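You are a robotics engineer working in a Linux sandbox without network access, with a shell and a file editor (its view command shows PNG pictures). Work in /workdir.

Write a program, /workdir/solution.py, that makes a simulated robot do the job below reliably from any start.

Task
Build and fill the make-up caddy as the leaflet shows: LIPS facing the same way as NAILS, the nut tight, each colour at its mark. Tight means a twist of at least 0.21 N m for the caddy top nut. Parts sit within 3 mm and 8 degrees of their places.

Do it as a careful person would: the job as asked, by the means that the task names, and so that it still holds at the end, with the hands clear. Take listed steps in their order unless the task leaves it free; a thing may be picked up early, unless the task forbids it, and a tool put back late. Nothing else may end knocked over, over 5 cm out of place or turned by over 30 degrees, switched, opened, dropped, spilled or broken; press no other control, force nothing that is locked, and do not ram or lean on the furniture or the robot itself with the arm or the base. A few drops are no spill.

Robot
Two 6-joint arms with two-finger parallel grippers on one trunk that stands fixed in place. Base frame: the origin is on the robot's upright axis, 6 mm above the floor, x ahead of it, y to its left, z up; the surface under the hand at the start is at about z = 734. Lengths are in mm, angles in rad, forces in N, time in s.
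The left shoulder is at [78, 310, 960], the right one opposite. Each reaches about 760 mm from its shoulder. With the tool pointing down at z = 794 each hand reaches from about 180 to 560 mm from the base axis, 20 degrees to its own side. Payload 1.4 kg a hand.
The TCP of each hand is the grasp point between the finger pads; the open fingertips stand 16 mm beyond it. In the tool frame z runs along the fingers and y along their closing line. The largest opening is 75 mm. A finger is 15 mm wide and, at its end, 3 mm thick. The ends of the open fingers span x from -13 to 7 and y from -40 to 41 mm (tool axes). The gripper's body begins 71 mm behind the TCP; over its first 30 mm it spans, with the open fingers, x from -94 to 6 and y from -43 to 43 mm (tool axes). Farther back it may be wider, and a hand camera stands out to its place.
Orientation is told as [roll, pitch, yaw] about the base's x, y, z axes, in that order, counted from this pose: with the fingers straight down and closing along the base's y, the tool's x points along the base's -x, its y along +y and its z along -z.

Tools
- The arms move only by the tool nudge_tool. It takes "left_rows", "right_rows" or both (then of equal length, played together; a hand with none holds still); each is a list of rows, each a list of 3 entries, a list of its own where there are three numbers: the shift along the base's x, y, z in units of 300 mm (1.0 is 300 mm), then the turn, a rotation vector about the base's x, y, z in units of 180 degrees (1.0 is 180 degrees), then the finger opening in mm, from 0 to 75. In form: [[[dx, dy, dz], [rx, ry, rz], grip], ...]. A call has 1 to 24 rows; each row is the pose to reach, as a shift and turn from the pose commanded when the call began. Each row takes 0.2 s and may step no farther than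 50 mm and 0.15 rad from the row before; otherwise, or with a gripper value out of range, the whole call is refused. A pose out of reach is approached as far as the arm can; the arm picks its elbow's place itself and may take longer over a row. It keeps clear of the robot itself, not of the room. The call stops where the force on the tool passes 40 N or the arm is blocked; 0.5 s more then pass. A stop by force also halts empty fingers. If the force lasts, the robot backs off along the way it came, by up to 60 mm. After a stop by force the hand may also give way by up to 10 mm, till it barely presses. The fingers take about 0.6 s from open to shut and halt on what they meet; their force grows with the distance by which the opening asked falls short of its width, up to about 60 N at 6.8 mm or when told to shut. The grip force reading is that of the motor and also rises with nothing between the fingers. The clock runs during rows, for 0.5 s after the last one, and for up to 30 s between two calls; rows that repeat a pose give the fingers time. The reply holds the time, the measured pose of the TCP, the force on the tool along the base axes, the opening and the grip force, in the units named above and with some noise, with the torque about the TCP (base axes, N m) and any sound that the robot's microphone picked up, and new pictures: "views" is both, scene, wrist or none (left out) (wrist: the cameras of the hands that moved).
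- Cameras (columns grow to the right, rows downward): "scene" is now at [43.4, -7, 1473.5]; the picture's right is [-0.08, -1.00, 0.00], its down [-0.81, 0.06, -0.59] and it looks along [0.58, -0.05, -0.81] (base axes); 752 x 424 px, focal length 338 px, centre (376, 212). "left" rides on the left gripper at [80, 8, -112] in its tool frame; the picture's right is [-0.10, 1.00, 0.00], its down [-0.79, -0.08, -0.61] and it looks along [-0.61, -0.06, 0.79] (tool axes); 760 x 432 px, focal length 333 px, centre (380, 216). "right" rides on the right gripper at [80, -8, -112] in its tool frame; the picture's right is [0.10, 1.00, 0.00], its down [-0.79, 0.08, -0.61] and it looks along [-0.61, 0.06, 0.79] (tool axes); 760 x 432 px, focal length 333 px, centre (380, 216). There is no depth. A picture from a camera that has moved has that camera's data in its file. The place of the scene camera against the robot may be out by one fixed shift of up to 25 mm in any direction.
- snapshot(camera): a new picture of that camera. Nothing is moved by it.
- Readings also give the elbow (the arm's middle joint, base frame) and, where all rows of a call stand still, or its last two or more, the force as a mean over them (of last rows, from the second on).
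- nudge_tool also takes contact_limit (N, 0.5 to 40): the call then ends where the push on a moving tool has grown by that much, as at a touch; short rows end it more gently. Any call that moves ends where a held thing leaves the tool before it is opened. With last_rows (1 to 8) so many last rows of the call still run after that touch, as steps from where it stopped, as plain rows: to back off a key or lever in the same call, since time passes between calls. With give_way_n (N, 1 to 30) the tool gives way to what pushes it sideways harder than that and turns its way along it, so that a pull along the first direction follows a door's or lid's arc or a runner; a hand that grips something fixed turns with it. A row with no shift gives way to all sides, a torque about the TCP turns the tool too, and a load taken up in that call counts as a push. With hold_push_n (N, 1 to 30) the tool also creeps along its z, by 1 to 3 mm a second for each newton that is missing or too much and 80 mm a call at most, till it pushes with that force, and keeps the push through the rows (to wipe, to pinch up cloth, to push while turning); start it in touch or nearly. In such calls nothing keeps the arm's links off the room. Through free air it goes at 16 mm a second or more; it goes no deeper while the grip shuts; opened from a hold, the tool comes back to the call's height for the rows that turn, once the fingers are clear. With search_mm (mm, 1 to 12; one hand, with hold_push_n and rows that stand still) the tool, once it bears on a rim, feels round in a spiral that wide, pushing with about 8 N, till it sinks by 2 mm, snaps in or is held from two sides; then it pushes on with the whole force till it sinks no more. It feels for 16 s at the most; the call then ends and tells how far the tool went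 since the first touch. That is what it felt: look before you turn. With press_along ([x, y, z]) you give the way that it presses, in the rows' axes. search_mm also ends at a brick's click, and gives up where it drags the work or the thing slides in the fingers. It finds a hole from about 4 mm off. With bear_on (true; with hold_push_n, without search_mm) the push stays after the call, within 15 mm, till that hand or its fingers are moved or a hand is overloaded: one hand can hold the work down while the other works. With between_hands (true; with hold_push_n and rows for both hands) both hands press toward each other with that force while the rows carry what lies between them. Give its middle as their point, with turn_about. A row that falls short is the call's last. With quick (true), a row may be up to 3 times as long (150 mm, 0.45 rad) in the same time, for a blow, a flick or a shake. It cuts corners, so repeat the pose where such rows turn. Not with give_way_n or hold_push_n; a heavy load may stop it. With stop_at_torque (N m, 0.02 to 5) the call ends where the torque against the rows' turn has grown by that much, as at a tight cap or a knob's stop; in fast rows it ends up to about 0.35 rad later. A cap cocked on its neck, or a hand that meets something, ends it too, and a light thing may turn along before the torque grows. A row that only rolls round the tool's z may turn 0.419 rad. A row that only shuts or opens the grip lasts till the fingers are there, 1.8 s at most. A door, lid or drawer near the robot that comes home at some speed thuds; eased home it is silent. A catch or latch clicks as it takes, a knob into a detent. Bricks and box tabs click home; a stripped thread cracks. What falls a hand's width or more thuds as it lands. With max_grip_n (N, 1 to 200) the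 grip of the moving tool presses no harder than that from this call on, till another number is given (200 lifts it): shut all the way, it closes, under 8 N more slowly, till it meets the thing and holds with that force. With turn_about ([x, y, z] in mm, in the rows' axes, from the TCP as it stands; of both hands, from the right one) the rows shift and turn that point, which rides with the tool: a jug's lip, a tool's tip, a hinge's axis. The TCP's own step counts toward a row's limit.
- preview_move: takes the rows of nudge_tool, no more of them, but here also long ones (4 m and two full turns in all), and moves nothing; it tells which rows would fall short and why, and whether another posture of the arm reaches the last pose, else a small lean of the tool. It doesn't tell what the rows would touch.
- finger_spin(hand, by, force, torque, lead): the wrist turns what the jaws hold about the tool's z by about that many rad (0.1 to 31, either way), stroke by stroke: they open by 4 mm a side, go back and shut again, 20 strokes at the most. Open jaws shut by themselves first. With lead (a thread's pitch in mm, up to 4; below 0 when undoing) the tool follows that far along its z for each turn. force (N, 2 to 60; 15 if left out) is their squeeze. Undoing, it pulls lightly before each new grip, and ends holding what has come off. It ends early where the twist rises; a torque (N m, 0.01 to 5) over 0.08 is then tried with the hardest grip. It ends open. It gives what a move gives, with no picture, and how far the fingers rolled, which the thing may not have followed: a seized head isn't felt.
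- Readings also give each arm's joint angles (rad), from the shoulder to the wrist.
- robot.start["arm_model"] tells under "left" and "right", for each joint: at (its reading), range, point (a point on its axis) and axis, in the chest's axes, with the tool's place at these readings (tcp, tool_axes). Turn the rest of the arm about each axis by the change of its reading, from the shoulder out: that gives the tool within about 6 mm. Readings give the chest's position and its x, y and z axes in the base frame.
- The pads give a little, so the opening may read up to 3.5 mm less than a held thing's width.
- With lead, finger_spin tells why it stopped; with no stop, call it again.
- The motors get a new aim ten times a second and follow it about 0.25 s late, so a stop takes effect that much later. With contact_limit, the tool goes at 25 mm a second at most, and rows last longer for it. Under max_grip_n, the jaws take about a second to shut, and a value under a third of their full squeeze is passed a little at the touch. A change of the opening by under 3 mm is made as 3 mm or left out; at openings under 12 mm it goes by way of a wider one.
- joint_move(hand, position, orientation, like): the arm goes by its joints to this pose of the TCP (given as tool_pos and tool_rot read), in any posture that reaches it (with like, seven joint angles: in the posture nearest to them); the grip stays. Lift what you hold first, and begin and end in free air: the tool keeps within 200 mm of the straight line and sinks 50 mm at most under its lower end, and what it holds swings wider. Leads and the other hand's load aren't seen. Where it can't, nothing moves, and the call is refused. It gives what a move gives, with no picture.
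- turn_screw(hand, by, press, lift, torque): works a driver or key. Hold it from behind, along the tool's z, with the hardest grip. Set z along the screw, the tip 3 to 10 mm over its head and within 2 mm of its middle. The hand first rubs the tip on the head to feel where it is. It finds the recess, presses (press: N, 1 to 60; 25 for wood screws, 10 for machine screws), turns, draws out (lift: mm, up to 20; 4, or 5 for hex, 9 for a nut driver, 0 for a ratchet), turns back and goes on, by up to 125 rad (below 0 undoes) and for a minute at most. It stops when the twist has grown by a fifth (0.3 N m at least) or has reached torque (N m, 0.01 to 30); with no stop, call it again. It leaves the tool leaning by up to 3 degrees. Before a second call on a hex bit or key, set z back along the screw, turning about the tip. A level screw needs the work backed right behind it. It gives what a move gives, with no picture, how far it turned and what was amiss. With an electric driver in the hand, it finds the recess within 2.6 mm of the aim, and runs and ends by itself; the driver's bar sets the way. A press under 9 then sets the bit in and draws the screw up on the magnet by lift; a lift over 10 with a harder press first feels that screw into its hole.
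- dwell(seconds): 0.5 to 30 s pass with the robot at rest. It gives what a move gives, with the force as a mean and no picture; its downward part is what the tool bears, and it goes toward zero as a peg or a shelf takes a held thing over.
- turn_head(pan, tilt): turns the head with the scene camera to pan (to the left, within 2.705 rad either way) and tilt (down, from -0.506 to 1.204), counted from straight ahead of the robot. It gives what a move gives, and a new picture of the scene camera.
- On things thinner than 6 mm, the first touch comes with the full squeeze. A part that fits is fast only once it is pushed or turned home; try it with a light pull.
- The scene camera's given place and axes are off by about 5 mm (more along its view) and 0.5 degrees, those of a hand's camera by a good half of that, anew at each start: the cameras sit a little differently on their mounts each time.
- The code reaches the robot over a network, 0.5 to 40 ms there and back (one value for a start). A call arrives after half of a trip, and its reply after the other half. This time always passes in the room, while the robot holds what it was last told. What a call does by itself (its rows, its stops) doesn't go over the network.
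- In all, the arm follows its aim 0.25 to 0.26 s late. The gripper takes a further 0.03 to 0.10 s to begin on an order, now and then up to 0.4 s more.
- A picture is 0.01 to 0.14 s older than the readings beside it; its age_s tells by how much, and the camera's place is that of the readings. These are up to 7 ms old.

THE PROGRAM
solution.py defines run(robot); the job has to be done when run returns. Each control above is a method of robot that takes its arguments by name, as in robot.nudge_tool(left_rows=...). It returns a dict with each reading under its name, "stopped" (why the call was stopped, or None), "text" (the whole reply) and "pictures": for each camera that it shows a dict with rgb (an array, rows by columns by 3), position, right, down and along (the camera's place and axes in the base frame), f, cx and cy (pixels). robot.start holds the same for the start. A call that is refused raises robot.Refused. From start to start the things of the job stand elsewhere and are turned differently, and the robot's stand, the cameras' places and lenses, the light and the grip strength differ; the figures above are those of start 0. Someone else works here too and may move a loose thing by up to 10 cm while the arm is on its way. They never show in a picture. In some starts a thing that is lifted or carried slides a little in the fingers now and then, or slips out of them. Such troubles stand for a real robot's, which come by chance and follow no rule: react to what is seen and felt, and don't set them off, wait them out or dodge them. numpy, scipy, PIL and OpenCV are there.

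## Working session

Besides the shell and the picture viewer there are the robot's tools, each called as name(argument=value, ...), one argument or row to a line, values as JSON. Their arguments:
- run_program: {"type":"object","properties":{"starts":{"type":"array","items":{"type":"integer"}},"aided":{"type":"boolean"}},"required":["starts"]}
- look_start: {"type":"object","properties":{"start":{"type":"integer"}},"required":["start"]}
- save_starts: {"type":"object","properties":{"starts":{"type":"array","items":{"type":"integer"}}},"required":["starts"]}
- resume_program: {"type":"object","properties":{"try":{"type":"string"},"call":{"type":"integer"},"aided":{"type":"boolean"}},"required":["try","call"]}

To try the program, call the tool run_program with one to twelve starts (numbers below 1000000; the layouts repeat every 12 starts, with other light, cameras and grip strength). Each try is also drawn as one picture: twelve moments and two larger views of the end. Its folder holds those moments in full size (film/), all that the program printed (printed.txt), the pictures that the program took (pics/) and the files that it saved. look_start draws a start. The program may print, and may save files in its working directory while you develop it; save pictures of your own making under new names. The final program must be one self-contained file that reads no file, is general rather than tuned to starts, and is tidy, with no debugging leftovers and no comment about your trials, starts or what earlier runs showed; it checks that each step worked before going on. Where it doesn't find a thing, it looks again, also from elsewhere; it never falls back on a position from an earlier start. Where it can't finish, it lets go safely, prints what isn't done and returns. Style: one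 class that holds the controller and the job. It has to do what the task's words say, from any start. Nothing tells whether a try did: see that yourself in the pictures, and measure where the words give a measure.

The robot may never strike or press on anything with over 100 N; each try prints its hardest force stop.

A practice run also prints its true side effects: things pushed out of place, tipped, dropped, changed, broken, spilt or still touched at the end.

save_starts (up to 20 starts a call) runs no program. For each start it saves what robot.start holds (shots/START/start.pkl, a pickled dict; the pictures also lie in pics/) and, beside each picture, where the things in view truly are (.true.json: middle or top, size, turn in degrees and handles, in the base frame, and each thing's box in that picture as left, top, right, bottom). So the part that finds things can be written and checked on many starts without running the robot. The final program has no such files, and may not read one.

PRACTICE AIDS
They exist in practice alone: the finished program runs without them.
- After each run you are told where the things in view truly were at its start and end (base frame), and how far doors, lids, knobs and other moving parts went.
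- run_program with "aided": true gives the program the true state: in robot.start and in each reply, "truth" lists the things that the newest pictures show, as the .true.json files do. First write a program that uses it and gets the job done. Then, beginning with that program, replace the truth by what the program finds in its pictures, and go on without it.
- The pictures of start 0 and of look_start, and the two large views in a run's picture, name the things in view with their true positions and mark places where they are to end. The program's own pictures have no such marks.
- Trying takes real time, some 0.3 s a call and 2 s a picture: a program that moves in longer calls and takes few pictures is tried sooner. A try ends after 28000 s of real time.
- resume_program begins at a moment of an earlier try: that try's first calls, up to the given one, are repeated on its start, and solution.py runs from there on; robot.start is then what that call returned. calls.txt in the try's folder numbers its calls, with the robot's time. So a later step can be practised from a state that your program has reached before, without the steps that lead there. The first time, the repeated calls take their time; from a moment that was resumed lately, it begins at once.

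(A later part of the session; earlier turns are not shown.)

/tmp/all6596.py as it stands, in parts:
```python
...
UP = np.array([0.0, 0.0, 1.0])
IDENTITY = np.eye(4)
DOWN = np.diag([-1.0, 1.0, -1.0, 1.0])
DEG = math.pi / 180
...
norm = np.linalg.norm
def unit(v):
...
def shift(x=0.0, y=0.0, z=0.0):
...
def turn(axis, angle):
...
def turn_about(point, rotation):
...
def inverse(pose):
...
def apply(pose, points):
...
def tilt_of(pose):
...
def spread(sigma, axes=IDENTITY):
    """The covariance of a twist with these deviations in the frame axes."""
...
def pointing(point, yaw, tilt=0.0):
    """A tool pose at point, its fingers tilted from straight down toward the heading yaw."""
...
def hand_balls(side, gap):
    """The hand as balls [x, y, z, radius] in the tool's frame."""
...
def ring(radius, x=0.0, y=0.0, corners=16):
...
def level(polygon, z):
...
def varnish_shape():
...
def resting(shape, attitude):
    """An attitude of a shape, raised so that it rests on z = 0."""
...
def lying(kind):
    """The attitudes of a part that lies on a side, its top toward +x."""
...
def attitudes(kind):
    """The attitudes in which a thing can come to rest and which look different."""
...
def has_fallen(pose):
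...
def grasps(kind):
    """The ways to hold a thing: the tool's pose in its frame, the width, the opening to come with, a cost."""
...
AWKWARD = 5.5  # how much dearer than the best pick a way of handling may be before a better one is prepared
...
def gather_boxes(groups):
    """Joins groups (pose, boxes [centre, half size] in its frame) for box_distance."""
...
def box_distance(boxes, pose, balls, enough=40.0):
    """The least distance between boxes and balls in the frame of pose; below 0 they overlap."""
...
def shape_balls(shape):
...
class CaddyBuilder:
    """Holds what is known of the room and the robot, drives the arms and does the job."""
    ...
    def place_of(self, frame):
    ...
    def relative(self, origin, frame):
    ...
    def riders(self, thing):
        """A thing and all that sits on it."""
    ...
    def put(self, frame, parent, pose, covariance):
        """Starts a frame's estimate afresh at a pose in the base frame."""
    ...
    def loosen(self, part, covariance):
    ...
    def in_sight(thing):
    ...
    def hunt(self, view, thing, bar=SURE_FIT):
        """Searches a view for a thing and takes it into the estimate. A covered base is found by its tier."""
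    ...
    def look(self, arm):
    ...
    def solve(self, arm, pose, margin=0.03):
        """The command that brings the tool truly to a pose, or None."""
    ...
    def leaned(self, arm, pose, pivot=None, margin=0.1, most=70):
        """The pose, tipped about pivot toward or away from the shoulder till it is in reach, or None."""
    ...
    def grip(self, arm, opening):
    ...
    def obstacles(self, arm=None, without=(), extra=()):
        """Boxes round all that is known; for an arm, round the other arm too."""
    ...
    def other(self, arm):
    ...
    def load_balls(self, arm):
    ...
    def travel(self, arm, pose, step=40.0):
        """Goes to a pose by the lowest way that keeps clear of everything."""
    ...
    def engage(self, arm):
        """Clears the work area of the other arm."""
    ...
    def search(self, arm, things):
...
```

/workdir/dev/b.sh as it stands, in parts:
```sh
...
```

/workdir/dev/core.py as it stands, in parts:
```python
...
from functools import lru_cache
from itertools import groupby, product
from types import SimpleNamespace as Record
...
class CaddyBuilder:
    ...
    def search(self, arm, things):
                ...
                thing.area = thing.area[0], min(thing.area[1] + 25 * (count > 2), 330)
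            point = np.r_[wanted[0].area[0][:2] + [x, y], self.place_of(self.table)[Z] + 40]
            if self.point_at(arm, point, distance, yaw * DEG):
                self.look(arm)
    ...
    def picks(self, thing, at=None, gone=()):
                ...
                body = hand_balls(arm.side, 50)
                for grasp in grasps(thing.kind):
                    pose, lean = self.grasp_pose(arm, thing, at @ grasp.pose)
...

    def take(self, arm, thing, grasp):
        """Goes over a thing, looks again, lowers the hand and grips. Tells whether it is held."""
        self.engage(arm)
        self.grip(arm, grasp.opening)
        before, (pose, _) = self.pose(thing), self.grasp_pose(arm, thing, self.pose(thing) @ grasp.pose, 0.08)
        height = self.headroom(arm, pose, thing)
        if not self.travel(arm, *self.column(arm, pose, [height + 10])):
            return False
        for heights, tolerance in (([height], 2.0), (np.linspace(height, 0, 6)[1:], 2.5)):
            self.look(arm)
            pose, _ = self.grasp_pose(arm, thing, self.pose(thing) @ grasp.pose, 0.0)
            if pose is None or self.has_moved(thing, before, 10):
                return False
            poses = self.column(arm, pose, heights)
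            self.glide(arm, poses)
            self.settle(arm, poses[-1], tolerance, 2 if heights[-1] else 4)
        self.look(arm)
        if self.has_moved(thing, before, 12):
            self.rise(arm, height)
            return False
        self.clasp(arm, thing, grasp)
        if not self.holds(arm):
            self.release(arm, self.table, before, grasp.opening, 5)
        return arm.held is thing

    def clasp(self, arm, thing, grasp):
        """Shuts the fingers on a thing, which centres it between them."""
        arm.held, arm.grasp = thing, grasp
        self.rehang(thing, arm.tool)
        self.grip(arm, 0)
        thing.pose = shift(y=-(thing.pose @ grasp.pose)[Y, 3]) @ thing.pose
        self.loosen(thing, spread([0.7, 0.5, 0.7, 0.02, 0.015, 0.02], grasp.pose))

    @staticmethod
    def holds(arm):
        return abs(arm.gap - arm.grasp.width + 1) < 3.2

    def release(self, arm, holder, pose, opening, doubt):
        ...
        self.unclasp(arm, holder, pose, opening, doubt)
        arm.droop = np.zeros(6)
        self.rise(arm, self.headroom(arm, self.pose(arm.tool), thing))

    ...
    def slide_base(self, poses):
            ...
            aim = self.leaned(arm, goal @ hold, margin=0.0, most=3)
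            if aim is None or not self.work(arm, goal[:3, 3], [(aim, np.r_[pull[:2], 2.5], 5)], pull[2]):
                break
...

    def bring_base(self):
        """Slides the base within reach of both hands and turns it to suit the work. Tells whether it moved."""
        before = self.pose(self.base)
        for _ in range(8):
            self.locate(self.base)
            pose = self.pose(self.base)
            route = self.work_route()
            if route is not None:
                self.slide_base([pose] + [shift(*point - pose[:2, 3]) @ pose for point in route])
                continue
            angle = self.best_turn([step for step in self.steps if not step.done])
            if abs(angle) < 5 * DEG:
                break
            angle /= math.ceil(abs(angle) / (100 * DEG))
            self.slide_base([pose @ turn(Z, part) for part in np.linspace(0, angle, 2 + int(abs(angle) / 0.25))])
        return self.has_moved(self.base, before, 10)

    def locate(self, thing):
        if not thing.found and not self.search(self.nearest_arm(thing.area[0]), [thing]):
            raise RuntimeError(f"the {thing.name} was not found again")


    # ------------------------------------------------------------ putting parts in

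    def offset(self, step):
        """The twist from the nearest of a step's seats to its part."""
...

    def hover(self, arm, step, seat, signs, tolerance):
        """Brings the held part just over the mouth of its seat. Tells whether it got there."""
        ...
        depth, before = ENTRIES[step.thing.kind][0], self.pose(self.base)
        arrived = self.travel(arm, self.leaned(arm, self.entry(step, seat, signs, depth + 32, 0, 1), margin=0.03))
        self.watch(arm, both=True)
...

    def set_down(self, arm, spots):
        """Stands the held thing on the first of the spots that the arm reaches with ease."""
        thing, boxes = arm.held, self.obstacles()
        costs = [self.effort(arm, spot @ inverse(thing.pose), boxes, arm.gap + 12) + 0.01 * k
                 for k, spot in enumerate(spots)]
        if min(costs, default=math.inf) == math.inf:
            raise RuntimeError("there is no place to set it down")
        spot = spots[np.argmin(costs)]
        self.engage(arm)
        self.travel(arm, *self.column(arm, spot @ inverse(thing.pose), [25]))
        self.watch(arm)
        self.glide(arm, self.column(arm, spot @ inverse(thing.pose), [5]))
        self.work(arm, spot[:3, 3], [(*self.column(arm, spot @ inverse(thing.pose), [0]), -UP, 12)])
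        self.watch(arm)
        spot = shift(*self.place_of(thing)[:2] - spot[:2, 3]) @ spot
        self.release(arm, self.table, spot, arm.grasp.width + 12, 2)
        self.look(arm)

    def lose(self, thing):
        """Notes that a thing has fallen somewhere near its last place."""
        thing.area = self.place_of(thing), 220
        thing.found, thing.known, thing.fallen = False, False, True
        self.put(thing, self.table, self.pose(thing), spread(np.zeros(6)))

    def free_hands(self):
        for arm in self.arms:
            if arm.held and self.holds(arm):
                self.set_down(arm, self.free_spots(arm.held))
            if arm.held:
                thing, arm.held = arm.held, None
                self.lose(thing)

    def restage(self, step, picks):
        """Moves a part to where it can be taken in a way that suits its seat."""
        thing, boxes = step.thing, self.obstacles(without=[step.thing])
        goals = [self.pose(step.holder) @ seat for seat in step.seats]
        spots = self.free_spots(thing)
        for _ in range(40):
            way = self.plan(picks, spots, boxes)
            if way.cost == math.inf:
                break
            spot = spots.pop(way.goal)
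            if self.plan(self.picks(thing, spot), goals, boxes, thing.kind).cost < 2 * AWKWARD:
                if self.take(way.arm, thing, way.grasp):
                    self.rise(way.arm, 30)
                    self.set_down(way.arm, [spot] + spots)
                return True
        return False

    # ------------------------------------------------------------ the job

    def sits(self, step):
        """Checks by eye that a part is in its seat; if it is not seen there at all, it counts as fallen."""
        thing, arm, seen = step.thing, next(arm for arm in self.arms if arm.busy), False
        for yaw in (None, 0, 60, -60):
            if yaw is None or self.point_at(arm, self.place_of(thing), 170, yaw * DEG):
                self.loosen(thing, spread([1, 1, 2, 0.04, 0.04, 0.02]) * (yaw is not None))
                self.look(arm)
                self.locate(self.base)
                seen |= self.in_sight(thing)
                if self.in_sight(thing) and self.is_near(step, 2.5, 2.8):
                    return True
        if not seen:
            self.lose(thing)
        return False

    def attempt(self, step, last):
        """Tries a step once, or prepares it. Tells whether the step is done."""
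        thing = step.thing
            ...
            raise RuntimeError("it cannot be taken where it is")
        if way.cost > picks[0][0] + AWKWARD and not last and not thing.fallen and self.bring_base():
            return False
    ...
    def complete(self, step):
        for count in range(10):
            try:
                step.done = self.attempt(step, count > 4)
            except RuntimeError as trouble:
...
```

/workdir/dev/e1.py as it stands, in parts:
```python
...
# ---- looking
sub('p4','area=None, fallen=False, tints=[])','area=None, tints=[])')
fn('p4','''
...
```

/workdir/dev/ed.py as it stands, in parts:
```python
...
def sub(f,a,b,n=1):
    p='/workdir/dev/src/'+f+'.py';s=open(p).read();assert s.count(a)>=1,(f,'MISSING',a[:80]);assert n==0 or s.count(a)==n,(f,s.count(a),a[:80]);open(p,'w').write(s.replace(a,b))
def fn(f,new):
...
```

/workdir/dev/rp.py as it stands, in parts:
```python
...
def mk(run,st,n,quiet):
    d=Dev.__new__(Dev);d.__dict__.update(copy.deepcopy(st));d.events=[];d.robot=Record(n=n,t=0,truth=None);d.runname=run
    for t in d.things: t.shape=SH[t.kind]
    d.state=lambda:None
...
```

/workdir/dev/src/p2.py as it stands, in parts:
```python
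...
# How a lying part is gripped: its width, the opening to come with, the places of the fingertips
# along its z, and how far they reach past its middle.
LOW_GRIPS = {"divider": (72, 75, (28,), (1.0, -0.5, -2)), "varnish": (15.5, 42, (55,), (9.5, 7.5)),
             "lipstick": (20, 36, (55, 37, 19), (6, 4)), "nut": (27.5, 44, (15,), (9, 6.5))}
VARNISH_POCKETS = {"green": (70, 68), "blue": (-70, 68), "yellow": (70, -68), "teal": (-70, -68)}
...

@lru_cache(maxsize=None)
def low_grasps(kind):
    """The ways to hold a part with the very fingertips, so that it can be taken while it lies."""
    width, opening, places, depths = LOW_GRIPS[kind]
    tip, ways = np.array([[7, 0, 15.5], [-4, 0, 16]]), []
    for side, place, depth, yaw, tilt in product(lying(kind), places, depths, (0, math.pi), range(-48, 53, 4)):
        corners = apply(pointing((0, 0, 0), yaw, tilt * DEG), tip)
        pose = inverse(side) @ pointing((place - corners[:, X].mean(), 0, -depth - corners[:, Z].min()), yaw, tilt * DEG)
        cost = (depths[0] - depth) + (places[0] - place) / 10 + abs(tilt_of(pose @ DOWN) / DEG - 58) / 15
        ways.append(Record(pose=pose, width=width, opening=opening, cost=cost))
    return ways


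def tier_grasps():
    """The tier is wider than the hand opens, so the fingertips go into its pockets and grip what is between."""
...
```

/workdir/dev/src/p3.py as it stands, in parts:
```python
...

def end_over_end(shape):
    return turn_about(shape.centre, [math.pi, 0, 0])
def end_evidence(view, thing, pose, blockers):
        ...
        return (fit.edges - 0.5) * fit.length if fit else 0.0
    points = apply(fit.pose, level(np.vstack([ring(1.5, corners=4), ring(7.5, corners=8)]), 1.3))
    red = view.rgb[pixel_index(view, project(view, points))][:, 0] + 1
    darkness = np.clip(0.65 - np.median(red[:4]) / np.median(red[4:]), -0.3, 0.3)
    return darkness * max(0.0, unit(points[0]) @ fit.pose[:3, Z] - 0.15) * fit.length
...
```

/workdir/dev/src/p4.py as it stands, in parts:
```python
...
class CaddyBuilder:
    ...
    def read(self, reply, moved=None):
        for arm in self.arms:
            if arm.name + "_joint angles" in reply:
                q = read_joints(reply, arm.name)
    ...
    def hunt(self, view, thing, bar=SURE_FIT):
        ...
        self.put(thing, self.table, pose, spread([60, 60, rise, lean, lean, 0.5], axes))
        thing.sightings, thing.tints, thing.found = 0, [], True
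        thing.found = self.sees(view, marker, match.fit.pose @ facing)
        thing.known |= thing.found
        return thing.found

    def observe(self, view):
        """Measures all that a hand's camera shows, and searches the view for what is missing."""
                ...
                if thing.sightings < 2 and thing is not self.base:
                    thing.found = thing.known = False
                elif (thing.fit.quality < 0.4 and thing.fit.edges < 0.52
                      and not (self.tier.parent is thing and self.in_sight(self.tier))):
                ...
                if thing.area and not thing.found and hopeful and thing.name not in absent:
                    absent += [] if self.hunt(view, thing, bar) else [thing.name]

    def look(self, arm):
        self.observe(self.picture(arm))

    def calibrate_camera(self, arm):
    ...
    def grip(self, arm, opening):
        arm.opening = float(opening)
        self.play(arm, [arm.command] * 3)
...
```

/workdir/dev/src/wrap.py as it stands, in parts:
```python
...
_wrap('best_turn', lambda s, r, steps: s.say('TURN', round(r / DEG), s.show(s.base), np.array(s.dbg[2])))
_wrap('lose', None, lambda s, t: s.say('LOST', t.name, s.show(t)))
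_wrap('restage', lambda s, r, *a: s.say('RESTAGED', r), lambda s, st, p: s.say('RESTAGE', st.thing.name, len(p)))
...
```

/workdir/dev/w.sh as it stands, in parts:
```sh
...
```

```bash
cd /workdir/dev; cat > e3.py <<'E'
import sys; sys.path.insert(0,'/workdir/dev')
from ed import *
fn('p2','''
def low_grasps(kind):
    """The ways to hold a part with the very fingertips, so that it can be taken while it lies."""
    width, opening, places, depths, cost = LOW_GRIPS[kind]
    tip, bottle, ways = np.array([[7, 0, 15.5], [-4, 0, 16]]), gather_boxes([(IDENTITY, varnish_shape().boxes[:1])]), []
    for side, place, depth, yaw, tilt in product(lying(kind), places, depths, (0, math.pi), np.arange(-48, 53, 4) * DEG):
        corners = apply(pointing((0, 0, 0), yaw, tilt), tip)
        pose = inverse(side) @ pointing((place - corners[:, X].mean(), 0, -depth - corners[:, Z].min()), yaw, tilt)
        if kind != "varnish" or box_distance(bottle, pose, hand_balls(1, 15)) > 4:
            extra = depths[0] - depth + (places[0] - place) / 10 + abs(tilt_of(pose @ DOWN) / DEG - 56) / 15
            ways.append(Record(pose=pose, width=width, opening=opening, cost=cost + extra))
    return ways
''')
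sub('p2','''and how far they reach past its middle.
LOW_GRIPS = {"divider": (72, 75, (28,), (1.0, -0.5, -2)), "varnish": (15.5, 42, (55,), (9.5, 7.5)),
             "lipstick": (20, 36, (55, 37, 19), (6, 4)), "nut": (27.5, 44, (15,), (9, 6.5))}''','''how far they reach past its middle, and a cost that is high if it must be stood up first.
LOW_GRIPS = {"divider": (72, 75, (28,), (1.0, -0.5, -2), 20), "varnish": (15.5, 42, (55,), (9.5, 7.5), 0),
             "lipstick": (20, 36, (55, 37, 19), (6, 4, 1), 0), "nut": (27.5, 44, (15,), (9, 6.5), 20)}''')
rm('p3','end_over_end','')
sub('p4','area=None, tints=[])','area=None, tints=[], ends=math.inf)')
sub('p4','''        thing.sightings, thing.tints, thing.found = 0, [], True
''','''        thing.sightings, thing.tints, thing.found = 0, [], True
        if self.steps and thing.kind in ("lipstick", "nut"):
            thing.ends = 0.0 if has_fallen(pose) else 15.0
''')
sub('p4','    def observe(self','''    def check_ends(self, view, thing):
        """Turns the estimate of a part end over end once the views so far speak for that."""
        flip, blockers = turn_about(thing.shape.centre, [math.pi, 0, 0]), self.blockers(view, thing)
        kept, flipped = (end_evidence(view, thing, thing.fit.pose @ way, blockers) for way in (IDENTITY, flip))
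        thing.ends += kept - flipped
        if thing.ends < 0:
            thing.ends, thing.sightings = -thing.ends, 1
            self.put(thing, self.table, self.pose(thing) @ flip,
                     spread([4, 4, 4, 0.06, 0.06, 0.02], shift(*thing.shape.centre)))

    def observe(self''')
sub('p4','''                    absent += [] if self.hunt(view, thing, bar) else [thing.name]
''','''                    absent += [] if self.hunt(view, thing, bar) else [thing.name]
        for thing in self.things:
            if thing.ends < 60 and thing.found and thing.parent is self.table and self.in_sight(thing):
                self.check_ends(view, thing)
''')
sub('p4','arm.opening = float(opening)','arm.opening = float(min(opening, 75))')
# ---- finding, planning
sub('p5','''            point = np.r_[wanted[0].area[0][:2] + [x, y], self.place_of(self.table)[Z] + 40]
''','''            middle = self.place_of(things[0]) if len(things) == 1 and things[0].found else wanted[0].area[0]
            point = np.r_[middle[:2] + [x, y], self.place_of(self.table)[Z] + 40]
''')
sub('p5','''        for arm in self.arms:
            if norm(at[:2, 3]''','''        options = grasps(thing.kind) + (low_grasps(thing.kind) if has_fallen(at) and thing.kind in LOW_GRIPS else [])
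        for arm in self.arms:
            if norm(at[:2, 3]''')
sub('p5','for grasp in grasps(thing.kind):','for grasp in options:')
# ---- taking
fn('p6','''
    def take(self, arm, thing, grasp):
        """Goes over a thing, looks again, lowers the hand and grips. Tells whether it is held."""
        self.engage(arm)
        self.grip(arm, grasp.opening)
        before, (pose, _) = self.pose(thing), self.grasp_pose(arm, thing, self.pose(thing) @ grasp.pose, 0.08)
        height = self.headroom(arm, pose, thing)
        if not self.travel(arm, *self.column(arm, pose, [height + 10])):
            return False
        for heights, tolerance, tries in (([height], 2.0, 2), (np.linspace(height, 12 * is_snug(grasp), 6)[1:], 2.5, 4)):
            self.look(arm)
            pose, _ = self.grasp_pose(arm, thing, self.pose(thing) @ grasp.pose, 0.0)
            if pose is None or self.has_moved(thing, before, 10):
                return False
            poses = self.column(arm, pose, heights)
            self.glide(arm, poses)
            self.settle(arm, poses[-1], tolerance, tries)
        self.look(arm)
        if self.has_moved(thing, before, 12):
            self.rise(arm, height)
            return False
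        if is_snug(grasp):
            self.straddle(arm, self.pose(thing) @ grasp.pose)
        self.clasp(arm, thing, grasp)
        if not self.holds(arm):
            self.release(arm, self.table, before, grasp.opening, 5)
        return arm.held is thing

    def straddle(self, arm, pose):
        """Lowers the fingers round a flat thing that all but fills them: first one, which nudges its edge."""
        tip, outward = apply(pose, np.array([0, 37.5, 15])), pose[:3, Y]
        rolled = turn_about(tip, 0.14 * np.cross(UP, outward)) @ pose
        self.work(arm, tip, [(shift(*3 * outward + 8 * UP) @ rolled, 0 * UP, 8), (shift(*3 * outward) @ rolled, -1.2 * UP, 10),
                             (shift(*-2.5 * outward) @ rolled, -0.6 * UP - 0.5 * outward, 12)])
        self.work(arm, pose[:3, 3], [(shift(*-2.5 * outward) @ pose, -1.5 * UP - 0.5 * outward, 14)])
''')
sub('p6','''        arm.droop = np.zeros(6)
        self.rise(''','''        if is_snug(arm.grasp):
            self.glide(arm, [self.pose(arm.tool) @ shift(z=-16)], 3)
        arm.droop = np.zeros(6)
        self.rise(''')
sub('p2','@lru_cache(maxsize=None)\ndef low_grasps','''def is_snug(grasp):
    return grasp.width > 70


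@lru_cache(maxsize=None)
def low_grasps''')
sub('p6','np.r_[pull[:2], 2.5]','np.r_[pull[:2], 2.1 + 0.4 * len(riders)]')
fn('p6','''
    def bring_base(self):
        """Slides the base within reach of both hands and turns it to suit the work. Tells whether it moved."""
        before = self.pose(self.base)
        for _ in range(8 if self.tier.parent is not self.base else 0):
            self.locate(self.base)
            pose = self.pose(self.base)
            route = self.work_route()
            if route is not None:
                self.slide_base([pose] + [shift(*point - pose[:2, 3]) @ pose for point in route])
                continue
            angle = self.best_turn([step for step in self.steps if not step.done])
            if abs(angle) < 5 * DEG:
                break
            angle /= math.ceil(abs(angle) / (100 * DEG))
            self.slide_base([pose @ turn(Z, part) for part in np.linspace(0, angle, 2 + int(abs(angle) / 0.25))])
        return self.has_moved(self.base, before, 10)
''')
fn('p6','''
    def locate(self, thing):
        """Makes sure that a thing's place is known, if need be by a search with either hand."""
        if not thing.found or thing.sightings < 2 and thing is not self.base:
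            arm = self.nearest_arm(thing.area[0])
            if not self.search(arm, [thing]) and not self.search(self.other(arm), [thing]):
                raise RuntimeError(f"the {thing.name} was not found again")
''')
sub('p7','    def hover(self','''    def present(self, arm, pose):
        """Shows a held divider's face to the other hand, if both cameras would see it edge on at a tool pose."""
        eye, boxes = inverse(self.pose(self.other(arm).camera)), self.obstacles(arm)
        if edge_on(self.relative(arm.camera, arm.held)) and edge_on(eye @ pose @ arm.held.pose, 0.4):
            for yaw in (30, -30, 50, -50, 75, -75):
                shown = self.leaned(arm, shift(z=90) @ turn_about(pose[:3, 3], yaw * DEG * UP) @ pose)
                if (shown is not None and not edge_on(eye @ shown @ arm.held.pose, 0.5)
                        and box_distance(boxes, shown, self.load_balls(arm)) > 10):
                    self.travel(arm, shown)
                    self.watch(arm, both=True)
                    return

    def hover(self''')
sub('p7','''        arrived = self.travel(''','''        if step.thing in self.dividers:
            self.present(arm, self.entry(step, seat, signs, depth + 32))
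        arrived = self.travel(''')
fn('p9','''
    def free_spots(self, thing, stances):
        """Poses for a thing on bare table, clear of the base's turning circle, the handiest first."""
        radius, boxes, table = thing.shape.size / 2 + 5, self.obstacles(without=[thing]), self.pose(self.table)
        disc = np.c_[level(np.vstack([ring(radius), ring(radius / 2)]), 12), np.zeros(32)]
        left, right = (self.place_of(tray)[Y] for tray in self.trays)
        spots = [table @ shift(x, y) for x, y in product(range(280, 601, 40), np.arange(right, left, 40))]
        spots = [spot for spot in spots if box_distance(boxes, spot, disc) > 11
                 and norm(spot[:3, 3] - self.place_of(self.base)) > 150 + radius]
        spots.sort(key=lambda spot: 0.3 * norm(spot[:3, 3] - self.place_of(thing))
                   + min(abs(norm(spot[:2, 3] - arm.shoulder.pose[:2, 3]) - 380) for arm in self.arms))
        rests = [shift(*-apply(stance, thing.shape.centre)[:2]) @ resting(thing.shape, stance) for stance in stances]
        return [spot @ turn(Z, yaw * DEG) @ rest
                for spot, yaw, rest in product(spots[:8] + spots[8:32:3], range(0, 360, 20), rests)]

    def landing(self, thing, spot, hold):
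        """The tool's pose for letting go at a spot. The nut may tip the last bit, which keeps the hand off the table."""
        pose = spot @ hold
        if thing is self.nut and tilt_of(pose @ DOWN) > 30 * DEG:
            righting = 13 * DEG * unit(np.cross(UP, pose[:3, Z]))
            return shift(z=2) @ turn_about(apply(spot, thing.shape.centre), righting) @ pose
        return pose

    def landings(self, arm, thing, hold, width, spots):
        """The spots where a thing can be let go from a hold, as (cost, number), the best first."""
        boxes, poses = self.obstacles(without=[thing]), [self.landing(thing, spot, hold) for spot in spots]
        costs = [(self.effort(arm, pose, boxes, min(width + 12, 75)) + 2 * k / len(spots), k) for k, pose in enumerate(poses)
                 if pose[Z, Z] < -0.35 and self.solve(arm, shift(z=30) @ pose, 0.1) is not None]
        return sorted(entry for entry in costs if entry[0] < math.inf)
''')
fn('p9','''
    def set_down(self, arm, spots):
        """Puts the held thing down on the handiest of the spots. Tells whether one was in reach."""
        thing = arm.held
        options = self.landings(arm, thing, inverse(thing.pose), arm.gap, spots)
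        if not options:
            return False
        spot = spots[options[0][1]]

        def over(height):
            return self.column(arm, self.landing(thing, spot, inverse(thing.pose)), [height])[0]

        self.engage(arm)
        self.travel(arm, over(25))
        self.watch(arm)
        self.glide(arm, [over(6)])
        self.settle(arm, over(6), 1.5)
        self.watch(arm)
        self.work(arm, spot[:3, 3], [(over(0), -1.8 * UP, 14)])
        self.release(arm, self.table, spot, arm.grasp.width + 12, 2)
        thing.found = False
        return True
''')
sub('p9','''        thing.found, thing.known, thing.fallen = False, False, True
''','''        thing.found = thing.known = False
''')
fn('p9','''
    def free_hands(self):
        for arm in self.arms:
            thing = arm.held
            if thing and not self.holds(arm):
                arm.held = None
                self.lose(thing)
            elif thing and not any(self.set_down(arm, self.free_spots(thing, stances))
                                   for stances in ([IDENTITY], lying(thing.kind))):
                raise RuntimeError("there is no place to set it down")
''')
fn('p9','''
    def helps(self, step, spot):
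        """Whether a step's part could go from a spot into its seat, or at least be stood up if it lies there."""
        picks = self.picks(step.thing, spot)
        if has_fallen(spot):
            return sum(tilt_of(grasp.pose @ DOWN) < 63 * DEG for _, _, grasp in picks) > 2
        goals = [self.pose(step.holder) @ seat for seat in step.seats]
        return self.plan(picks, goals, self.obstacles(without=[step.thing]), step.thing.kind).cost < 2 * AWKWARD

    def restage(self, step, picks):
        pass
'''.replace('def helps','def restage').split('\n\n')[0])
sub('p9','def restage(self, step, spot)','def helps(self, step, spot)')
sub('p9','''    # ------------------------------------------------------------ the job''','''    def restage(self, step, picks):
        """Moves a part to where it can be taken in a better way. Tells whether there is such a place."""
        thing = step.thing
        for stances in ([IDENTITY], lying(thing.kind)):
            spots, ways = self.free_spots(thing, stances), {}
            options = ([(cost + more, number, arm, grasp)
                        for more, number in self.landings(arm, thing, grasp.pose, grasp.width, spots)]
                       for cost, arm, grasp in picks)
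            for _, number, arm, grasp in sorted(sum(islice(filter(None, options), 25), []), key=lambda way: way[0]):
                ways.setdefault(number, (arm, grasp))
            for number, (arm, grasp) in islice(ways.items(), 100):
                if self.helps(step, spots[number]):
                    if self.take(arm, thing, grasp):
                        self.lift(arm)
                        self.set_down(arm, spots[number:number + 1])
                    return True
        return False

    # ------------------------------------------------------------ the job''')
sub('p1','import groupby, product','import groupby, islice, product')
fn('p9','''
    def sits(self, step):
        """Checks by eye that a part is in its seat; if it is not seen there at all, it counts as fallen."""
        thing, arm, seen = step.thing, next(arm for arm in self.arms if arm.busy), False
        for eye, yaw in ((arm, None), (self.other(arm), None), (arm, 0), (arm, 60), (arm, -60)):
            if yaw is None or self.point_at(arm, self.place_of(thing), 170, yaw * DEG):
                self.loosen(thing, spread([1, 1, 2, 0.04, 0.04, 0.02]) * (yaw is not None))
                self.look(eye)
                self.locate(self.base)
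                seen |= self.in_sight(thing)
                if (self.in_sight(thing) and self.is_near(step, 2.5, 2.8)
                        and not (thing in self.dividers and edge_on(thing.fit.pose))):
                    return True
        if not seen:
            self.lose(thing)
        return False
''')
sub('p9','and not last and not thing.fallen and','and not (last or has_fallen(self.pose(thing))) and')
sub('p9','            self.rise(way.arm, 30)\n','            self.lift(way.arm)\n')
sub('p9','''range(10):
            try:
                step.done = self.attempt(step, count > 4)''','''range(16):
            try:
                step.done = self.attempt(step, count % 4 == 3)''')
sub('p7','    def present(self','''    def lift(self, arm):
        self.rise(arm, 30)
        self.watch(arm)

    def present(self''')
sub('wrap',"_wrap('lose'","_wrap('check_ends', lambda s, r, v, t: s.say('  ends', t.name, round(t.ends), s.pose(t)[:3, 2]))\n_wrap('lose'")
E
python3 e3.py; cd /workdir; dev/b.sh; for s in 39 43; do n=$(grep "left the tool" runs/020_start$s/out.txt | awk '{print $2}'); python3 - <<E
import pickle
L=pickle.load(open('/workdir/runs/020_start$s/log.pkl','rb'))[1]
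for k,name,a,r in L:
    if $n-2<=k<=$n: print(k,name,[len(v) for v in a.values() if isinstance(v,list)],r.get('t'),r.get('left_tool_pos'),[(x,y) for x,y in r.items() if 'stopped' in x])
E
done
```

```text
454 nudge_tool [3] 966.0 [525.4, 168.2, 766.6] [('stopped', None)]
455 nudge_tool [8] 968.1 [521.9, 168.3, 787.6] [('stopped', None)]
456 nudge_tool [11] 970.2 [448.2, 76.8, 874.3] [('stopped', 'stopped in row 6 (left hand): the held thing left the tool; the commanded pose is now the measured one'), ('stopped in row 6 (left hand)', 'the held thing left the tool; the commanded pose is now the measured one')]
325 nudge_tool [3] 691.6 [590.9, 350.5, 784.5] [('stopped', None)]
326 nudge_tool [8] 693.7 [585.6, 349.8, 801.9] [('stopped', None)]
327 nudge_tool [24] 699.0 [389.5, 29.9, 911.9] [('stopped', 'stopped in row 24 (left hand): the held thing left the tool; the commanded pose is now the measured one'), ('stopped in row 24 (left hand)', 'the held thing left the tool; the commanded pose is now the measured one')]
```

```bash
cd /workdir/dev; cat > e4.py <<'E'
import sys; sys.path.insert(0,'/workdir/dev')
from ed import *
rm('p7','present')
sub('p7','    def hover(self','''    def approach(self, arm, pose):
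        """Stops high over a tool pose for a look. A divider is turned so that the other hand sees its face."""
        eye, boxes, flat = inverse(self.pose(self.other(arm).camera)), self.obstacles(arm), arm.held in self.dividers
        height = max(map(self.top_of, self.riders(self.base))) + 12 - (pose @ arm.held.pose)[Z, 3]
        for yaw in (0, 30, -30, 50, -50, 75, -75) if height > 15 else ():
            high = self.leaned(arm, shift(z=height) @ turn_about(pose[:3, 3], yaw * DEG * UP) @ pose)
            if (high is not None and not (flat and edge_on(eye @ high @ arm.held.pose, 0.45))
                    and box_distance(boxes, high, self.load_balls(arm)) > 5):
                self.travel(arm, high)
                self.watch(arm, both=flat)
                return

    def hover(self''')
sub('p7','''        if step.thing in self.dividers:
            self.present(arm, self.entry(step, seat, signs, depth + 32))
''','''        self.approach(arm, self.entry(step, seat, signs, depth + 32))
        if self.has_moved(self.base, before, 12):
            return False
''')
E
python3 e4.py; cat > x4.py <<'E'


# ======== drop harness
_play = Dev.play
def _hplay(s, arm, commands, **o):
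    if not (getattr(s, 'dropping', 0) and arm.held): return _play(s, arm, commands, **o)
    s.dropping = 0; k = max(2, int(len(commands) * s.rnd.uniform(.1, 1))); s.say('DROP', arm.held.name, k, len(commands))
    _play(s, arm, commands[:max(0, k - 8)]); raw = s.robot._r.nudge_tool
    def opened(**a):
        for row in a[arm.name + '_rows'][-2:]: row[2] = min(75, arm.grasp.width + 12)
        return raw(**a)
    real = s.robot._r; s.robot._r = Record(nudge_tool=opened); _play(s, arm, commands[max(0, k - 8):k]); s.robot._r = real
    s.grip(arm, 0); return False
Dev.play = _hplay
def _travel(s, arm, pose, *a, **k):
    if not hasattr(s, 'rnd'):
        s.rnd = np.random.default_rng(int(abs(s.robot.start['pictures']['left']['rgb'][::9, ::9].astype(int).sum()))); s.victims = VICTIMS(s.rnd)
    if arm.held and s.steps:
        i = [st.thing.index.start for st in s.steps].index(arm.held.index.start)
        if i in s.victims: s.victims.remove(i); s.dropping = 1
    return CaddyBuilder.travel(s, arm, pose, *a, **k)
Dev.travel = _travel
def _complete(s, st):
    try: CaddyBuilder.complete(s, st)
    except RuntimeError as e:
        print('GAVE UP', st.thing.name); s.say('GAVEUP', st.thing.name); st.done = True; st.thing.area = None
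        if st.thing is s.tier: raise
Dev.complete = _complete
VICTIMS = lambda r: [r.integers(0, 4), r.integers(4, 8), 9, r.integers(10, 13), r.integers(13, 16)]
E
cat > t14.py <<'E'
"""planner check for fallen parts"""
import sys; sys.path.insert(0,'/workdir/dev')
from rp import *
from rp import _cur
run='020_start'+sys.argv[1];P=pics(run);rnd=np.random.default_rng(int(sys.argv[1]))
print({k:len(low_grasps(k)) for k in LOW_GRIPS})
for i in (2,6,9,12):
    n=min(n for n in P if sum(s.done for s in P[n][4]['steps'])==i)
    for rep in range(5):
        d,v=restore(run,n,True);st=_cur(d);t=st.thing;A=attitudes(t.kind)[1:];a=A[-1 if rep==4 else 0]
        while 1:
            p=d.pose(d.table)@shift(rnd.uniform(280,600),rnd.uniform(-300,300))@turn(Z,rnd.uniform(0,7))@resting(t.shape,a)
            if box_distance(d.obstacles(without=[t]),shift(z=3)@p,shape_balls(t.shape))>2: break
        d.put(t,d.table,p,spread(np.zeros(6)));t0=time.time();picks=d.picks(t)
        way=d.plan(picks,[d.pose(st.holder)@s for s in st.seats],d.obstacles(without=[t]),t.kind);o=[]
        def take(arm,thing,g): o.append((arm.name,round(tilt_of(g.pose@DOWN)/DEG)));return True
        d.take=take;d.lift=lambda a:0;d.set_down=lambda a,s:o.append((s[0][:2,3].round(),round(tilt_of(s[0])/DEG)))
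        r=d.restage(st,picks) if way.cost>3*AWKWARD and picks else None
        print(t.kind,p[:2,3].round(),round(tilt_of(p)/DEG),len(picks),picks and round(picks[0][0],1),round(way.cost,1),r,o,round(time.time()-t0),flush=True)
E
(python3 t14.py 36 > /tmp/a.txt 2>&1 & python3 t14.py 44 > /tmp/b.txt 2>&1; wait); cat /tmp/a.txt /tmp/b.txt | sed 's/array//; s/  */ /g'
```

```text
{'divider': 312, 'varnish': 172, 'lipstick': 1872, 'nut': 416}
divider [ 369. -181.] 90 88 24.5 inf True [('right', 46), (([ 321., -266.]), 0)] 1
divider [ 459. -135.] 90 79 24.4 inf True [('right', 46), (([ 560., -146.]), 0)] 1
divider [ 409. -181.] 90 90 24.9 inf True [('left', 46), (([ 280., -267.]), 0)] 1
divider [ 511. -107.] 90 27 25.3 inf True [('right', 70), (([ 500., -183.]), 90)] 1
divider [ 559. -111.] 90 27 27.9 inf True [('right', 110), (([ 473., -187.]), 90)] 2
varnish [ 322. -268.] 90 44 2.3 2.3 None [] 0
varnish [ 355. -297.] 90 4 5.0 inf True [('right', 98), (([ 436., -166.]), 90)] 1
varnish [ 447. -191.] 90 26 2.3 2.3 None [] 0
varnish [ 322. -267.] 90 22 2.4 3.0 None [] 0
varnish [ 476. -127.] 90 26 2.3 2.3 None [] 0
nut [563. -2.] 90 14 22.9 24.1 True [('left', 50), (([400., 214.]), 0)] 1
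nut [ 566. -187.] 90 26 22.9 23.9 True [('right', 50), (([ 480., -186.]), 0)] 1
nut [ 587. -161.] 90 18 26.5 inf True [('right', 122), (([ 437., -202.]), 90)] 2
nut [439. 88.] 90 12 24.9 inf True [('left', 90), (([403., 198.]), 90)] 1
nut [ 332. -169.] 180 6 27.8 inf True [('right', 138), (([ 357., -202.]), 90)] 1
lipstick [ 297. -135.] 90 15 8.5 inf True [('left', 114), (([ 301., -154.]), 90)] 1
lipstick [ 321. -276.] 90 87 5.6 inf True [('right', 98), (([ 446., -183.]), 90)] 2
lipstick [460. 42.] 90 15 6.1 inf True [('left', 102), (([323., 214.]), 90)] 1
lipstick [330. 222.] 90 178 3.7 5.1 None [] 0
lipstick [330. 197.] 180 100 4.9 inf True [('left', 126), (([354., 250.]), 90)] 2
{'divider': 312, 'varnish': 172, 'lipstick': 1872, 'nut': 416}
divider [ 590. -203.] 90 29 28.2 inf True [('right', 114), (([ 419., -215.]), 90)] 2
divider [286. 178.] 90 0 [] inf None [] 0
divider [ 448. -182.] 90 68 25.2 inf True [('right', 74), (([ 419., -215.]), 90)] 2
divider [ 372. -212.] 90 78 26.1 inf True [('right', 90), (([ 419., -215.]), 90)] 2
divider [317. 247.] 90 64 24.9 inf True [('left', 38), (([560., -19.]), 0)] 0
varnish [ 512. -134.] 90 15 3.3 inf True [('right', 54), (([ 400., -179.]), 0)] 0
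varnish [ 418. -105.] 90 20 2.4 6.5 None [] 0
varnish [ 367. -176.] 90 0 [] inf None [] 0
varnish [416. 137.] 90 34 2.5 5.1 None [] 0
varnish [523. -14.] 90 1 4.0 inf True [('left', 62), (([520., -59.]), 0)] 0
nut [ 473. -229.] 90 36 22.7 23.5 True [('right', 58), (([ 440., -219.]), 0)] 2
nut [ 295. -276.] 90 68 22.6 23.3 True [('right', 54), (([ 440., -219.]), 0)] 2
nut [ 588. -162.] 90 16 26.4 inf True [('right', 122), (([ 437., -234.]), 90)] 2
nut [547. -46.] 90 6 23.7 inf True [('right', 70), (([ 443., -234.]), 90)] 1
nut [ 509. -190.] 180 6 26.4 inf True [('right', 130), (([ 443., -203.]), 90)] 1
lipstick [537. 56.] 90 86 7.2 inf True [('left', 126), (([ 412., -155.]), 90)] 1
lipstick [ 557. -136.] 90 99 6.9 inf True [('right', 114), (([ 421., -211.]), 90)] 3
lipstick [ 484. -227.] 90 305 3.2 4.5 None [] 0
lipstick [ 505. -104.] 90 114 6.1 inf True [('right', 102), (([ 421., -211.]), 90)] 3
lipstick [ 312. -241.] 180 78 5.7 inf True [('right', 138), (([ 363., -179.]), 90)] 2
```

```bash
cd /workdir; dev/b.sh dev/x4.py; python3 -m pyflakes dev/core.py 2>&1 | head
cd dev; python3 - <<'E'
import sys; sys.path.insert(0,'/workdir/dev')
from rp import *
for run,ns in (('020_start46',range(268,300)),):
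    P=pics(run)
    for n in ns:
        if n in P:
            d,v=restore(run,n,True);d.observe(v);print(n,d.base.found,d.tier.found,d.show(d.tier),d.tier.fit and round(d.tier.fit.quality,2))
E
```

```text
python3.13: No module named pyflakesTraceback (most recent call last):
  File "<stdin>", line 7, in <module>
  File "/tmp/all6679.py", line 1170, in observe
    if thing.ends < 60 and thing.found and thing.parent is self.table and self.in_sight(thing):
       ^^^^^^^^^^
AttributeError: 'types.SimpleNamespace' object has no attribute 'ends'
```

```bash
cd /workdir/dev; sed -i 's/    for t in d.things: t.shape=SH\[t.kind\]/    for t in d.things: t.shape=SH[t.kind];t.__dict__.setdefault("ends",math.inf)/' rp.py; W=110 ./w.sh 020_start46 255 320 'TAKE|hunt tier|TOOK' | head -20; python3 - <<'E'
import sys; sys.path.insert(0,'/workdir/dev')
from rp import *
run='020_start46';P=pics(run);ns=[n for n in sorted(P) if 255<=n<305]
d,v=restore(run,ns[0],True)
for n in ns:
    if n>ns[0]: v=advance(d,n)
    T=[t for t in P[n][5] or [] if 'tier' in t['name']]
    d,v=restore(run,n,True);d.observe(v);print(n,P[n][2],d.base.found,d.tier.found,d.show(d.tier),d.tier.fit and round(d.tier.fit.quality,2),[(t['centre'],t['yaw'],t['tilt']) for t in T])
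E
```

```text
[255] TAKE green varnish right [588. -417.3 739.3] yaw 80.8 tilt 0.3 tilt 20 [1.9 3.3 59.6]
[265] TOOK True 15.4 [-0.2 1.1 0.8 0.9 1.7 0.5]
[300] TAKE blue varnish right [579. -517.4 739.2] yaw 8.5 tilt 0.1 tilt 25 [-3.1 1.8 59.3]
[308] TOOK True 15.4 [-0.4 1.1 0.9 0.7 1.5 0.]
255 left True True [680.2 182.  751. ] yaw -178.7 tilt 15.2 None [([688.0, 189.0, 761.0], -179.0, 15)]
259 right True True [680.3 182.  750.9] yaw -178.7 tilt 15.2 None [([688.0, 189.0, 761.0], -179.0, 15)]
261 right True True [680.3 181.9 750.9] yaw -178.7 tilt 15.2 None [([688.0, 189.0, 761.0], -179.0, 15)]
264 right True True [680.3 181.9 750.9] yaw -178.7 tilt 15.2 None [([688.0, 189.0, 761.0], -179.0, 15)]
269 right True True [680.3 181.9 750.9] yaw -178.7 tilt 15.2 None [([688.0, 189.0, 761.0], -179.0, 15)]
270 left True True [680.2 181.9 750.8] yaw -178.7 tilt 15.2 None [([688.0, 189.0, 761.0], -179.0, 15)]
274 right True True [680.2 181.9 750.8] yaw -178.7 tilt 15.2 None [([688.0, 189.0, 761.0], -179.0, 15)]
276 right True True [680.2 181.9 750.8] yaw -178.7 tilt 15.2 None [([688.0, 189.0, 761.0], -179.0, 15)]
278 right True True [680.2 181.9 750.9] yaw -178.7 tilt 15.2 0.96 [([688.0, 189.0, 761.0], -179.0, 15)]
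280 right True True [680.2 181.9 750.8] yaw -178.7 tilt 15.2 None [([688.0, 189.0, 761.0], -179.0, 15)]
281 left True True [680.2 181.9 750.9] yaw -178.7 tilt 15.2 None [([688.0, 189.0, 761.0], -179.0, 15)]
285 right True True [680.2 181.9 750.9] yaw -178.7 tilt 15.2 None [([688.0, 189.0, 761.0], -179.0, 15)]
286 right True True [680.2 181.9 750.9] yaw -178.7 tilt 15.2 None [([688.0, 189.0, 761.0], -179.0, 15)]
287 right True True [680.2 181.9 750.9] yaw -178.7 tilt 15.2 None [([688.0, 189.0, 761.0], -179.0, 15)]
291 right True True [680.2 181.9 750.9] yaw -178.7 tilt 15.2 None [([688.0, 189.0, 761.0], -179.0, 15)]
295 right False True [680.2 181.9 750.9] yaw -178.7 tilt 15.2 None [([688.0, 189.0, 761.0], -179.0, 15)]
298 right True True [680.2 181.9 750.8] yaw -178.7 tilt 15.2 None [([688.0, 189.0, 761.0], -179.0, 15)]
300 right True True [680.2 181.9 750.9] yaw -178.7 tilt 15.2 0.97 [([688.0, 189.0, 761.0], -179.0, 15)]
303 right True True [680.2 181.9 750.8] yaw -178.7 tilt 15.2 None [([688.0, 189.0, 761.0], -179.0, 15)]
```

```bash
cd /workdir/dev; W=110 ./w.sh 020_start46 340 900 'TAKE tier|hunt tier True|SETBACK' | head -8; python3 - <<'E'
import sys; sys.path.insert(0,'/workdir/dev')
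from rp import *
run='020_start46';P=pics(run);ns=[n for n in sorted(P) if any('tier' in t['name'] and t['centre'][0]>692 for t in P[n][5] or [])][:9]
for n in ns:
    T=[t for t in P[n][5] or [] if 'tier' in t['name']]
    d,v=restore(run,n,True);f=d.tier.found;d.observe(v);print(n,P[n][2],f,d.tier.found,d.show(d.tier),d.tier.fit and round(d.tier.fit.quality,2),[(t['centre'],t['yaw'],t['tilt']) for t in T])
t=T[0];d.put(d.tier,d.table,shift(t['centre'][0]-7,t['centre'][1]-7,d.place_of(d.table)[2])@turn(Z,t['yaw']*DEG),spread(np.zeros(6)));d.tier.found=True
pk=d.picks(d.tier);st=d.steps[8];print([round(p[0],1) for p in pk], d.plan(pk,[d.pose(d.base)@st.seats[0]],d.obstacles(without=[d.tier]),'tier').cost)
E
```

```text
[380] TAKE tier left [680.5 182. 750.9] yaw -178.7 tilt 15.2 tilt 60 [6.1 -0. 24.5]
[384] hunt tier True 0.89 [733.2 158.7 740.8] yaw 175.5 tilt 9.0
[384] TAKE tier left [733.2 158.7 740.8] yaw 175.5 tilt 9.0 tilt 55 [45.8 -0. 24.5]
[390] hunt tier True 0.88 [747. 150.7 732.6] yaw 176.0 tilt 0.2
[392] TAKE tier left [747.6 151.3 732.2] yaw 176.1 tilt 0.2 tilt 50 [45.3 -0. 24.4]
[408] hunt tier True 0.91 [753.1 150.2 734.] yaw 176.4 tilt 0.3
[410] TAKE tier left [752.8 150.6 733.4] yaw 176.4 tilt 0.2 tilt 50 [45.3 -0. 24.4]
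[420] hunt tier True 0.96 [884.1 144. 730.9] yaw -166.1 tilt 5.1
384 left True True [733.7 158.7 741.6] yaw 175.5 tilt 8.9 0.9 [([741.0, 165.0, 753.0], 175.0, 9)]
387 left True True [747.6 150.8 733. ] yaw 176.2 tilt 0.3 0.81 [([752.0, 159.0, 744.0], 176.0, 0)]
390 left False True [747.1 150.7 732.5] yaw 176.0 tilt 0.2 0.88 [([752.0, 159.0, 744.0], 176.0, 0)]
392 left True True [747.6 151.3 732.2] yaw 176.1 tilt 0.2 0.92 [([752.0, 159.0, 744.0], 176.0, 0)]
395 left True True [749.1 151.1 733.6] yaw 176.2 tilt 0.2 0.83 [([752.0, 159.0, 744.0], 176.0, 0)]
399 left True True [748.8 151.  733.6] yaw 176.2 tilt 0.2 0.68 [([752.0, 159.0, 744.0], 176.0, 0)]
404 left True True [748.3 148.7 733.6] yaw 176.2 tilt 0.4 0.61 [([756.0, 158.0, 744.0], 177.0, 0)]
408 left False True [753.1 150.2 733.9] yaw 176.4 tilt 0.3 0.91 [([755.0, 159.0, 744.0], 177.0, 0)]
410 left True True [752.8 150.6 733.4] yaw 176.4 tilt 0.2 0.93 [([755.0, 159.0, 744.0], 177.0, 0)]
[np.float64(5.9), np.float64(7.8), np.float64(8.7)] 5.922825470504584
```

```bash
cd /workdir/dev; W=130 ./w.sh 020_start46 392 420 'TAKE|TOOK|glide|shake|l tier|^!!'; python3 ov.py 020_start46 2 0.9 395 399 404 413 >/dev/null
```

```text
[392] . l tier q0.92 e0.92 p0.68 sh1.00 s0.9 d1.6 r0.2 
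[392] TAKE tier left [747.6 151.3 732.2] yaw 176.1 tilt 0.2 tilt 50 [45.3 -0. 24.4]
[395] . l tier q0.69 e0.84 p0.42 sh0.99 s2.0 d1.2 r0.4 
[396] glide [2.9 3.2 6.] [-0.5 -0.3 0.2]
[397] shake [-1.1 1.1 -3.3] [0.1 0.4 -0.] [0.7 -4.4 1.1 -3.9 0.8 0.9]
[398] shake [-0.1 0.5 -0.2] [-0.1 -0. 0.1] [0.7 -1.3 -3.7 1.2 0.8 -1.1]
[399] . l tier q0.50 e0.72 p0.34 sh0.92 s1.2 d1.3 r0.2 BAD
[399] . l tier q0.51 e0.71 p0.34 sh0.92 s0.5 d1.4 r0.3 BAD
[400] glide [4.8 -1.6 10.9] [-0.4 -1.2 -0.]
[401] shake [2.5 0.9 3.1] [-0.4 -0.6 0.] [2.3 0.2 -0.7 6.7 4.7 -1.6]
[402] shake [1.5 2.2 1.5] [-0.1 -0.3 0.2] [3.2 1.1 -1.9 9.1 2.7 -0.5]
[403] shake [1.5 -0.2 1.4] [0.1 -0.3 0.2] [1. -1.3 5.1 7.1 -0.9 -0.8]
[404] . l tier q0.21 e0.69 p0.08 sh0.72 s1.1 d2.2 r0.5 BAD
[404] . l tier q0.10 e0.54 p0.12 sh0.71 s1.9 d4.1 r2.2 BAD
[404] . l tier q0.47 e0.47 p0.92 sh0.60 s0.6 d24.7 r8.6 BAD
[405] glide [-5.5 2.8 -13.] [0.4 1.5 0.1]
[405] TOOK False 51.1 [0.2 1.2 0.9 0.1 1.7 0.1]
[408] . l tier q0.91 e0.91 p0.70 sh1.00 s0.1 d3.2 r3.6 
[410] . l tier q0.93 e0.94 p0.68 sh1.00 s0.5 d1.6 r0.2 
[410] TAKE tier left [752.8 150.6 733.4] yaw 176.4 tilt 0.2 tilt 50 [45.3 -0. 24.4]
[413] . l tier q0.70 e0.82 p0.43 sh1.00 s1.4 d1.0 r0.2 
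[414] glide [0. 3.1 2.5] [0. 0.1 0.2]
[415] shake [-2.2 2. -3.9] [0.1 0.5 0.] [2.2 0.3 -9.8 10.5 1.7 -0.2]
[416] shake [-1.7 0.8 -3.1] [0.1 0.6 -0.] [1.5 -3.8 -3.2 0.3 1.8 0.4]
[417] . l tier q0.62 e0.76 p0.42 sh0.88 s0.9 d2.0 r0.2 
[418] glide [2.6 -0.5 8.] [-0. -0.6 0.]
[419] shake [0.8 -0.4 0.9] [-0. -0.3 -0.] [0.5 -2.3 -3.3 6.5 0.5 0.6]
[420] . l tier q0.09 e0.55 p0.11 sh0.72 s2.2 d4.6 r0.6 BAD
[420] . l tier q0.11 e0.57 p0.13 sh0.71 s3.4 d4.0 r3.0 BAD
[420] . l tier q0.96 e0.96 p0.90 sh0.38 s0.9 d30.0 r6.6 Traceback (most recent call last):
  File "/workdir/dev/ov.py", line 10, in <module>
    run=glob.glob(f'runs/{r}' if '_' in r else f'runs/{r}_*')[0]
        ~~~~~~~~~~~~~~~~~~~~~~~~~~~~~~~~~~~~~~~~~~~~~~~~~~~~~^^^
IndexError: list index out of range
```

View /workdir/v/a.png

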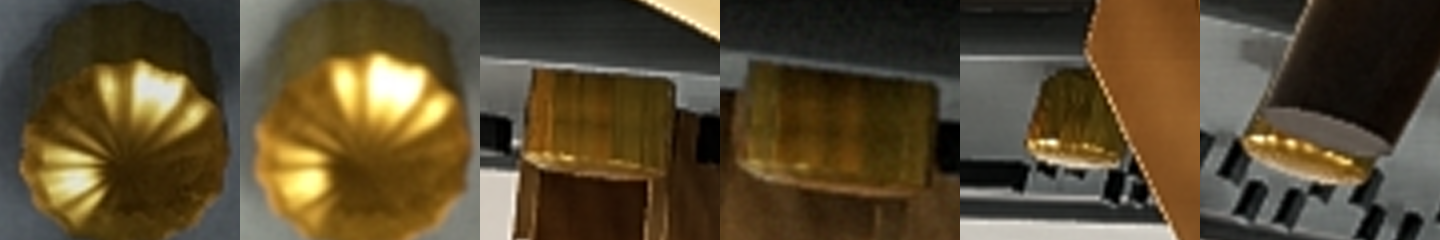

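```bash
cd /workdir/dev; python3 - <<'E'
import sys; sys.path.insert(0,'/workdir/dev')
from ed import *
sub('p3','[ring(1.5, corners=4), ring(7.5, corners=8)]','[ring(2.0), ring(6.5)]')
sub('p3','0.65 - np.median(red[:4]) / np.median(red[4:])','0.62 - np.quantile(red[:16] / red[16:], 0.7)')
E
python3 t13.py; cd ..; python3 dev/ov.py 020_start46 2 0.9 395 399 404 413 >/dev/null
```

```text
Traceback (most recent call last):
  File "/workdir/dev/t13.py", line 7, in <module>
    print(round(f.quality,2),round(-d.pose(d.nut)[1,2]),round(ee(v,d.nut,f.pose,[])),end='; ')
                                                              ~~^^^^^^^^^^^^^^^^^^^
  File "/workdir/dev/t13.py", line 3, in <lambda>
    ee=lambda v,t,P,b:end_evidence(v,t,P,b)-end_evidence(v,t,P@end_over_end(t.shape),b)
                                                               ^^^^^^^^^^^^
NameError: name 'end_over_end' is not defined
```

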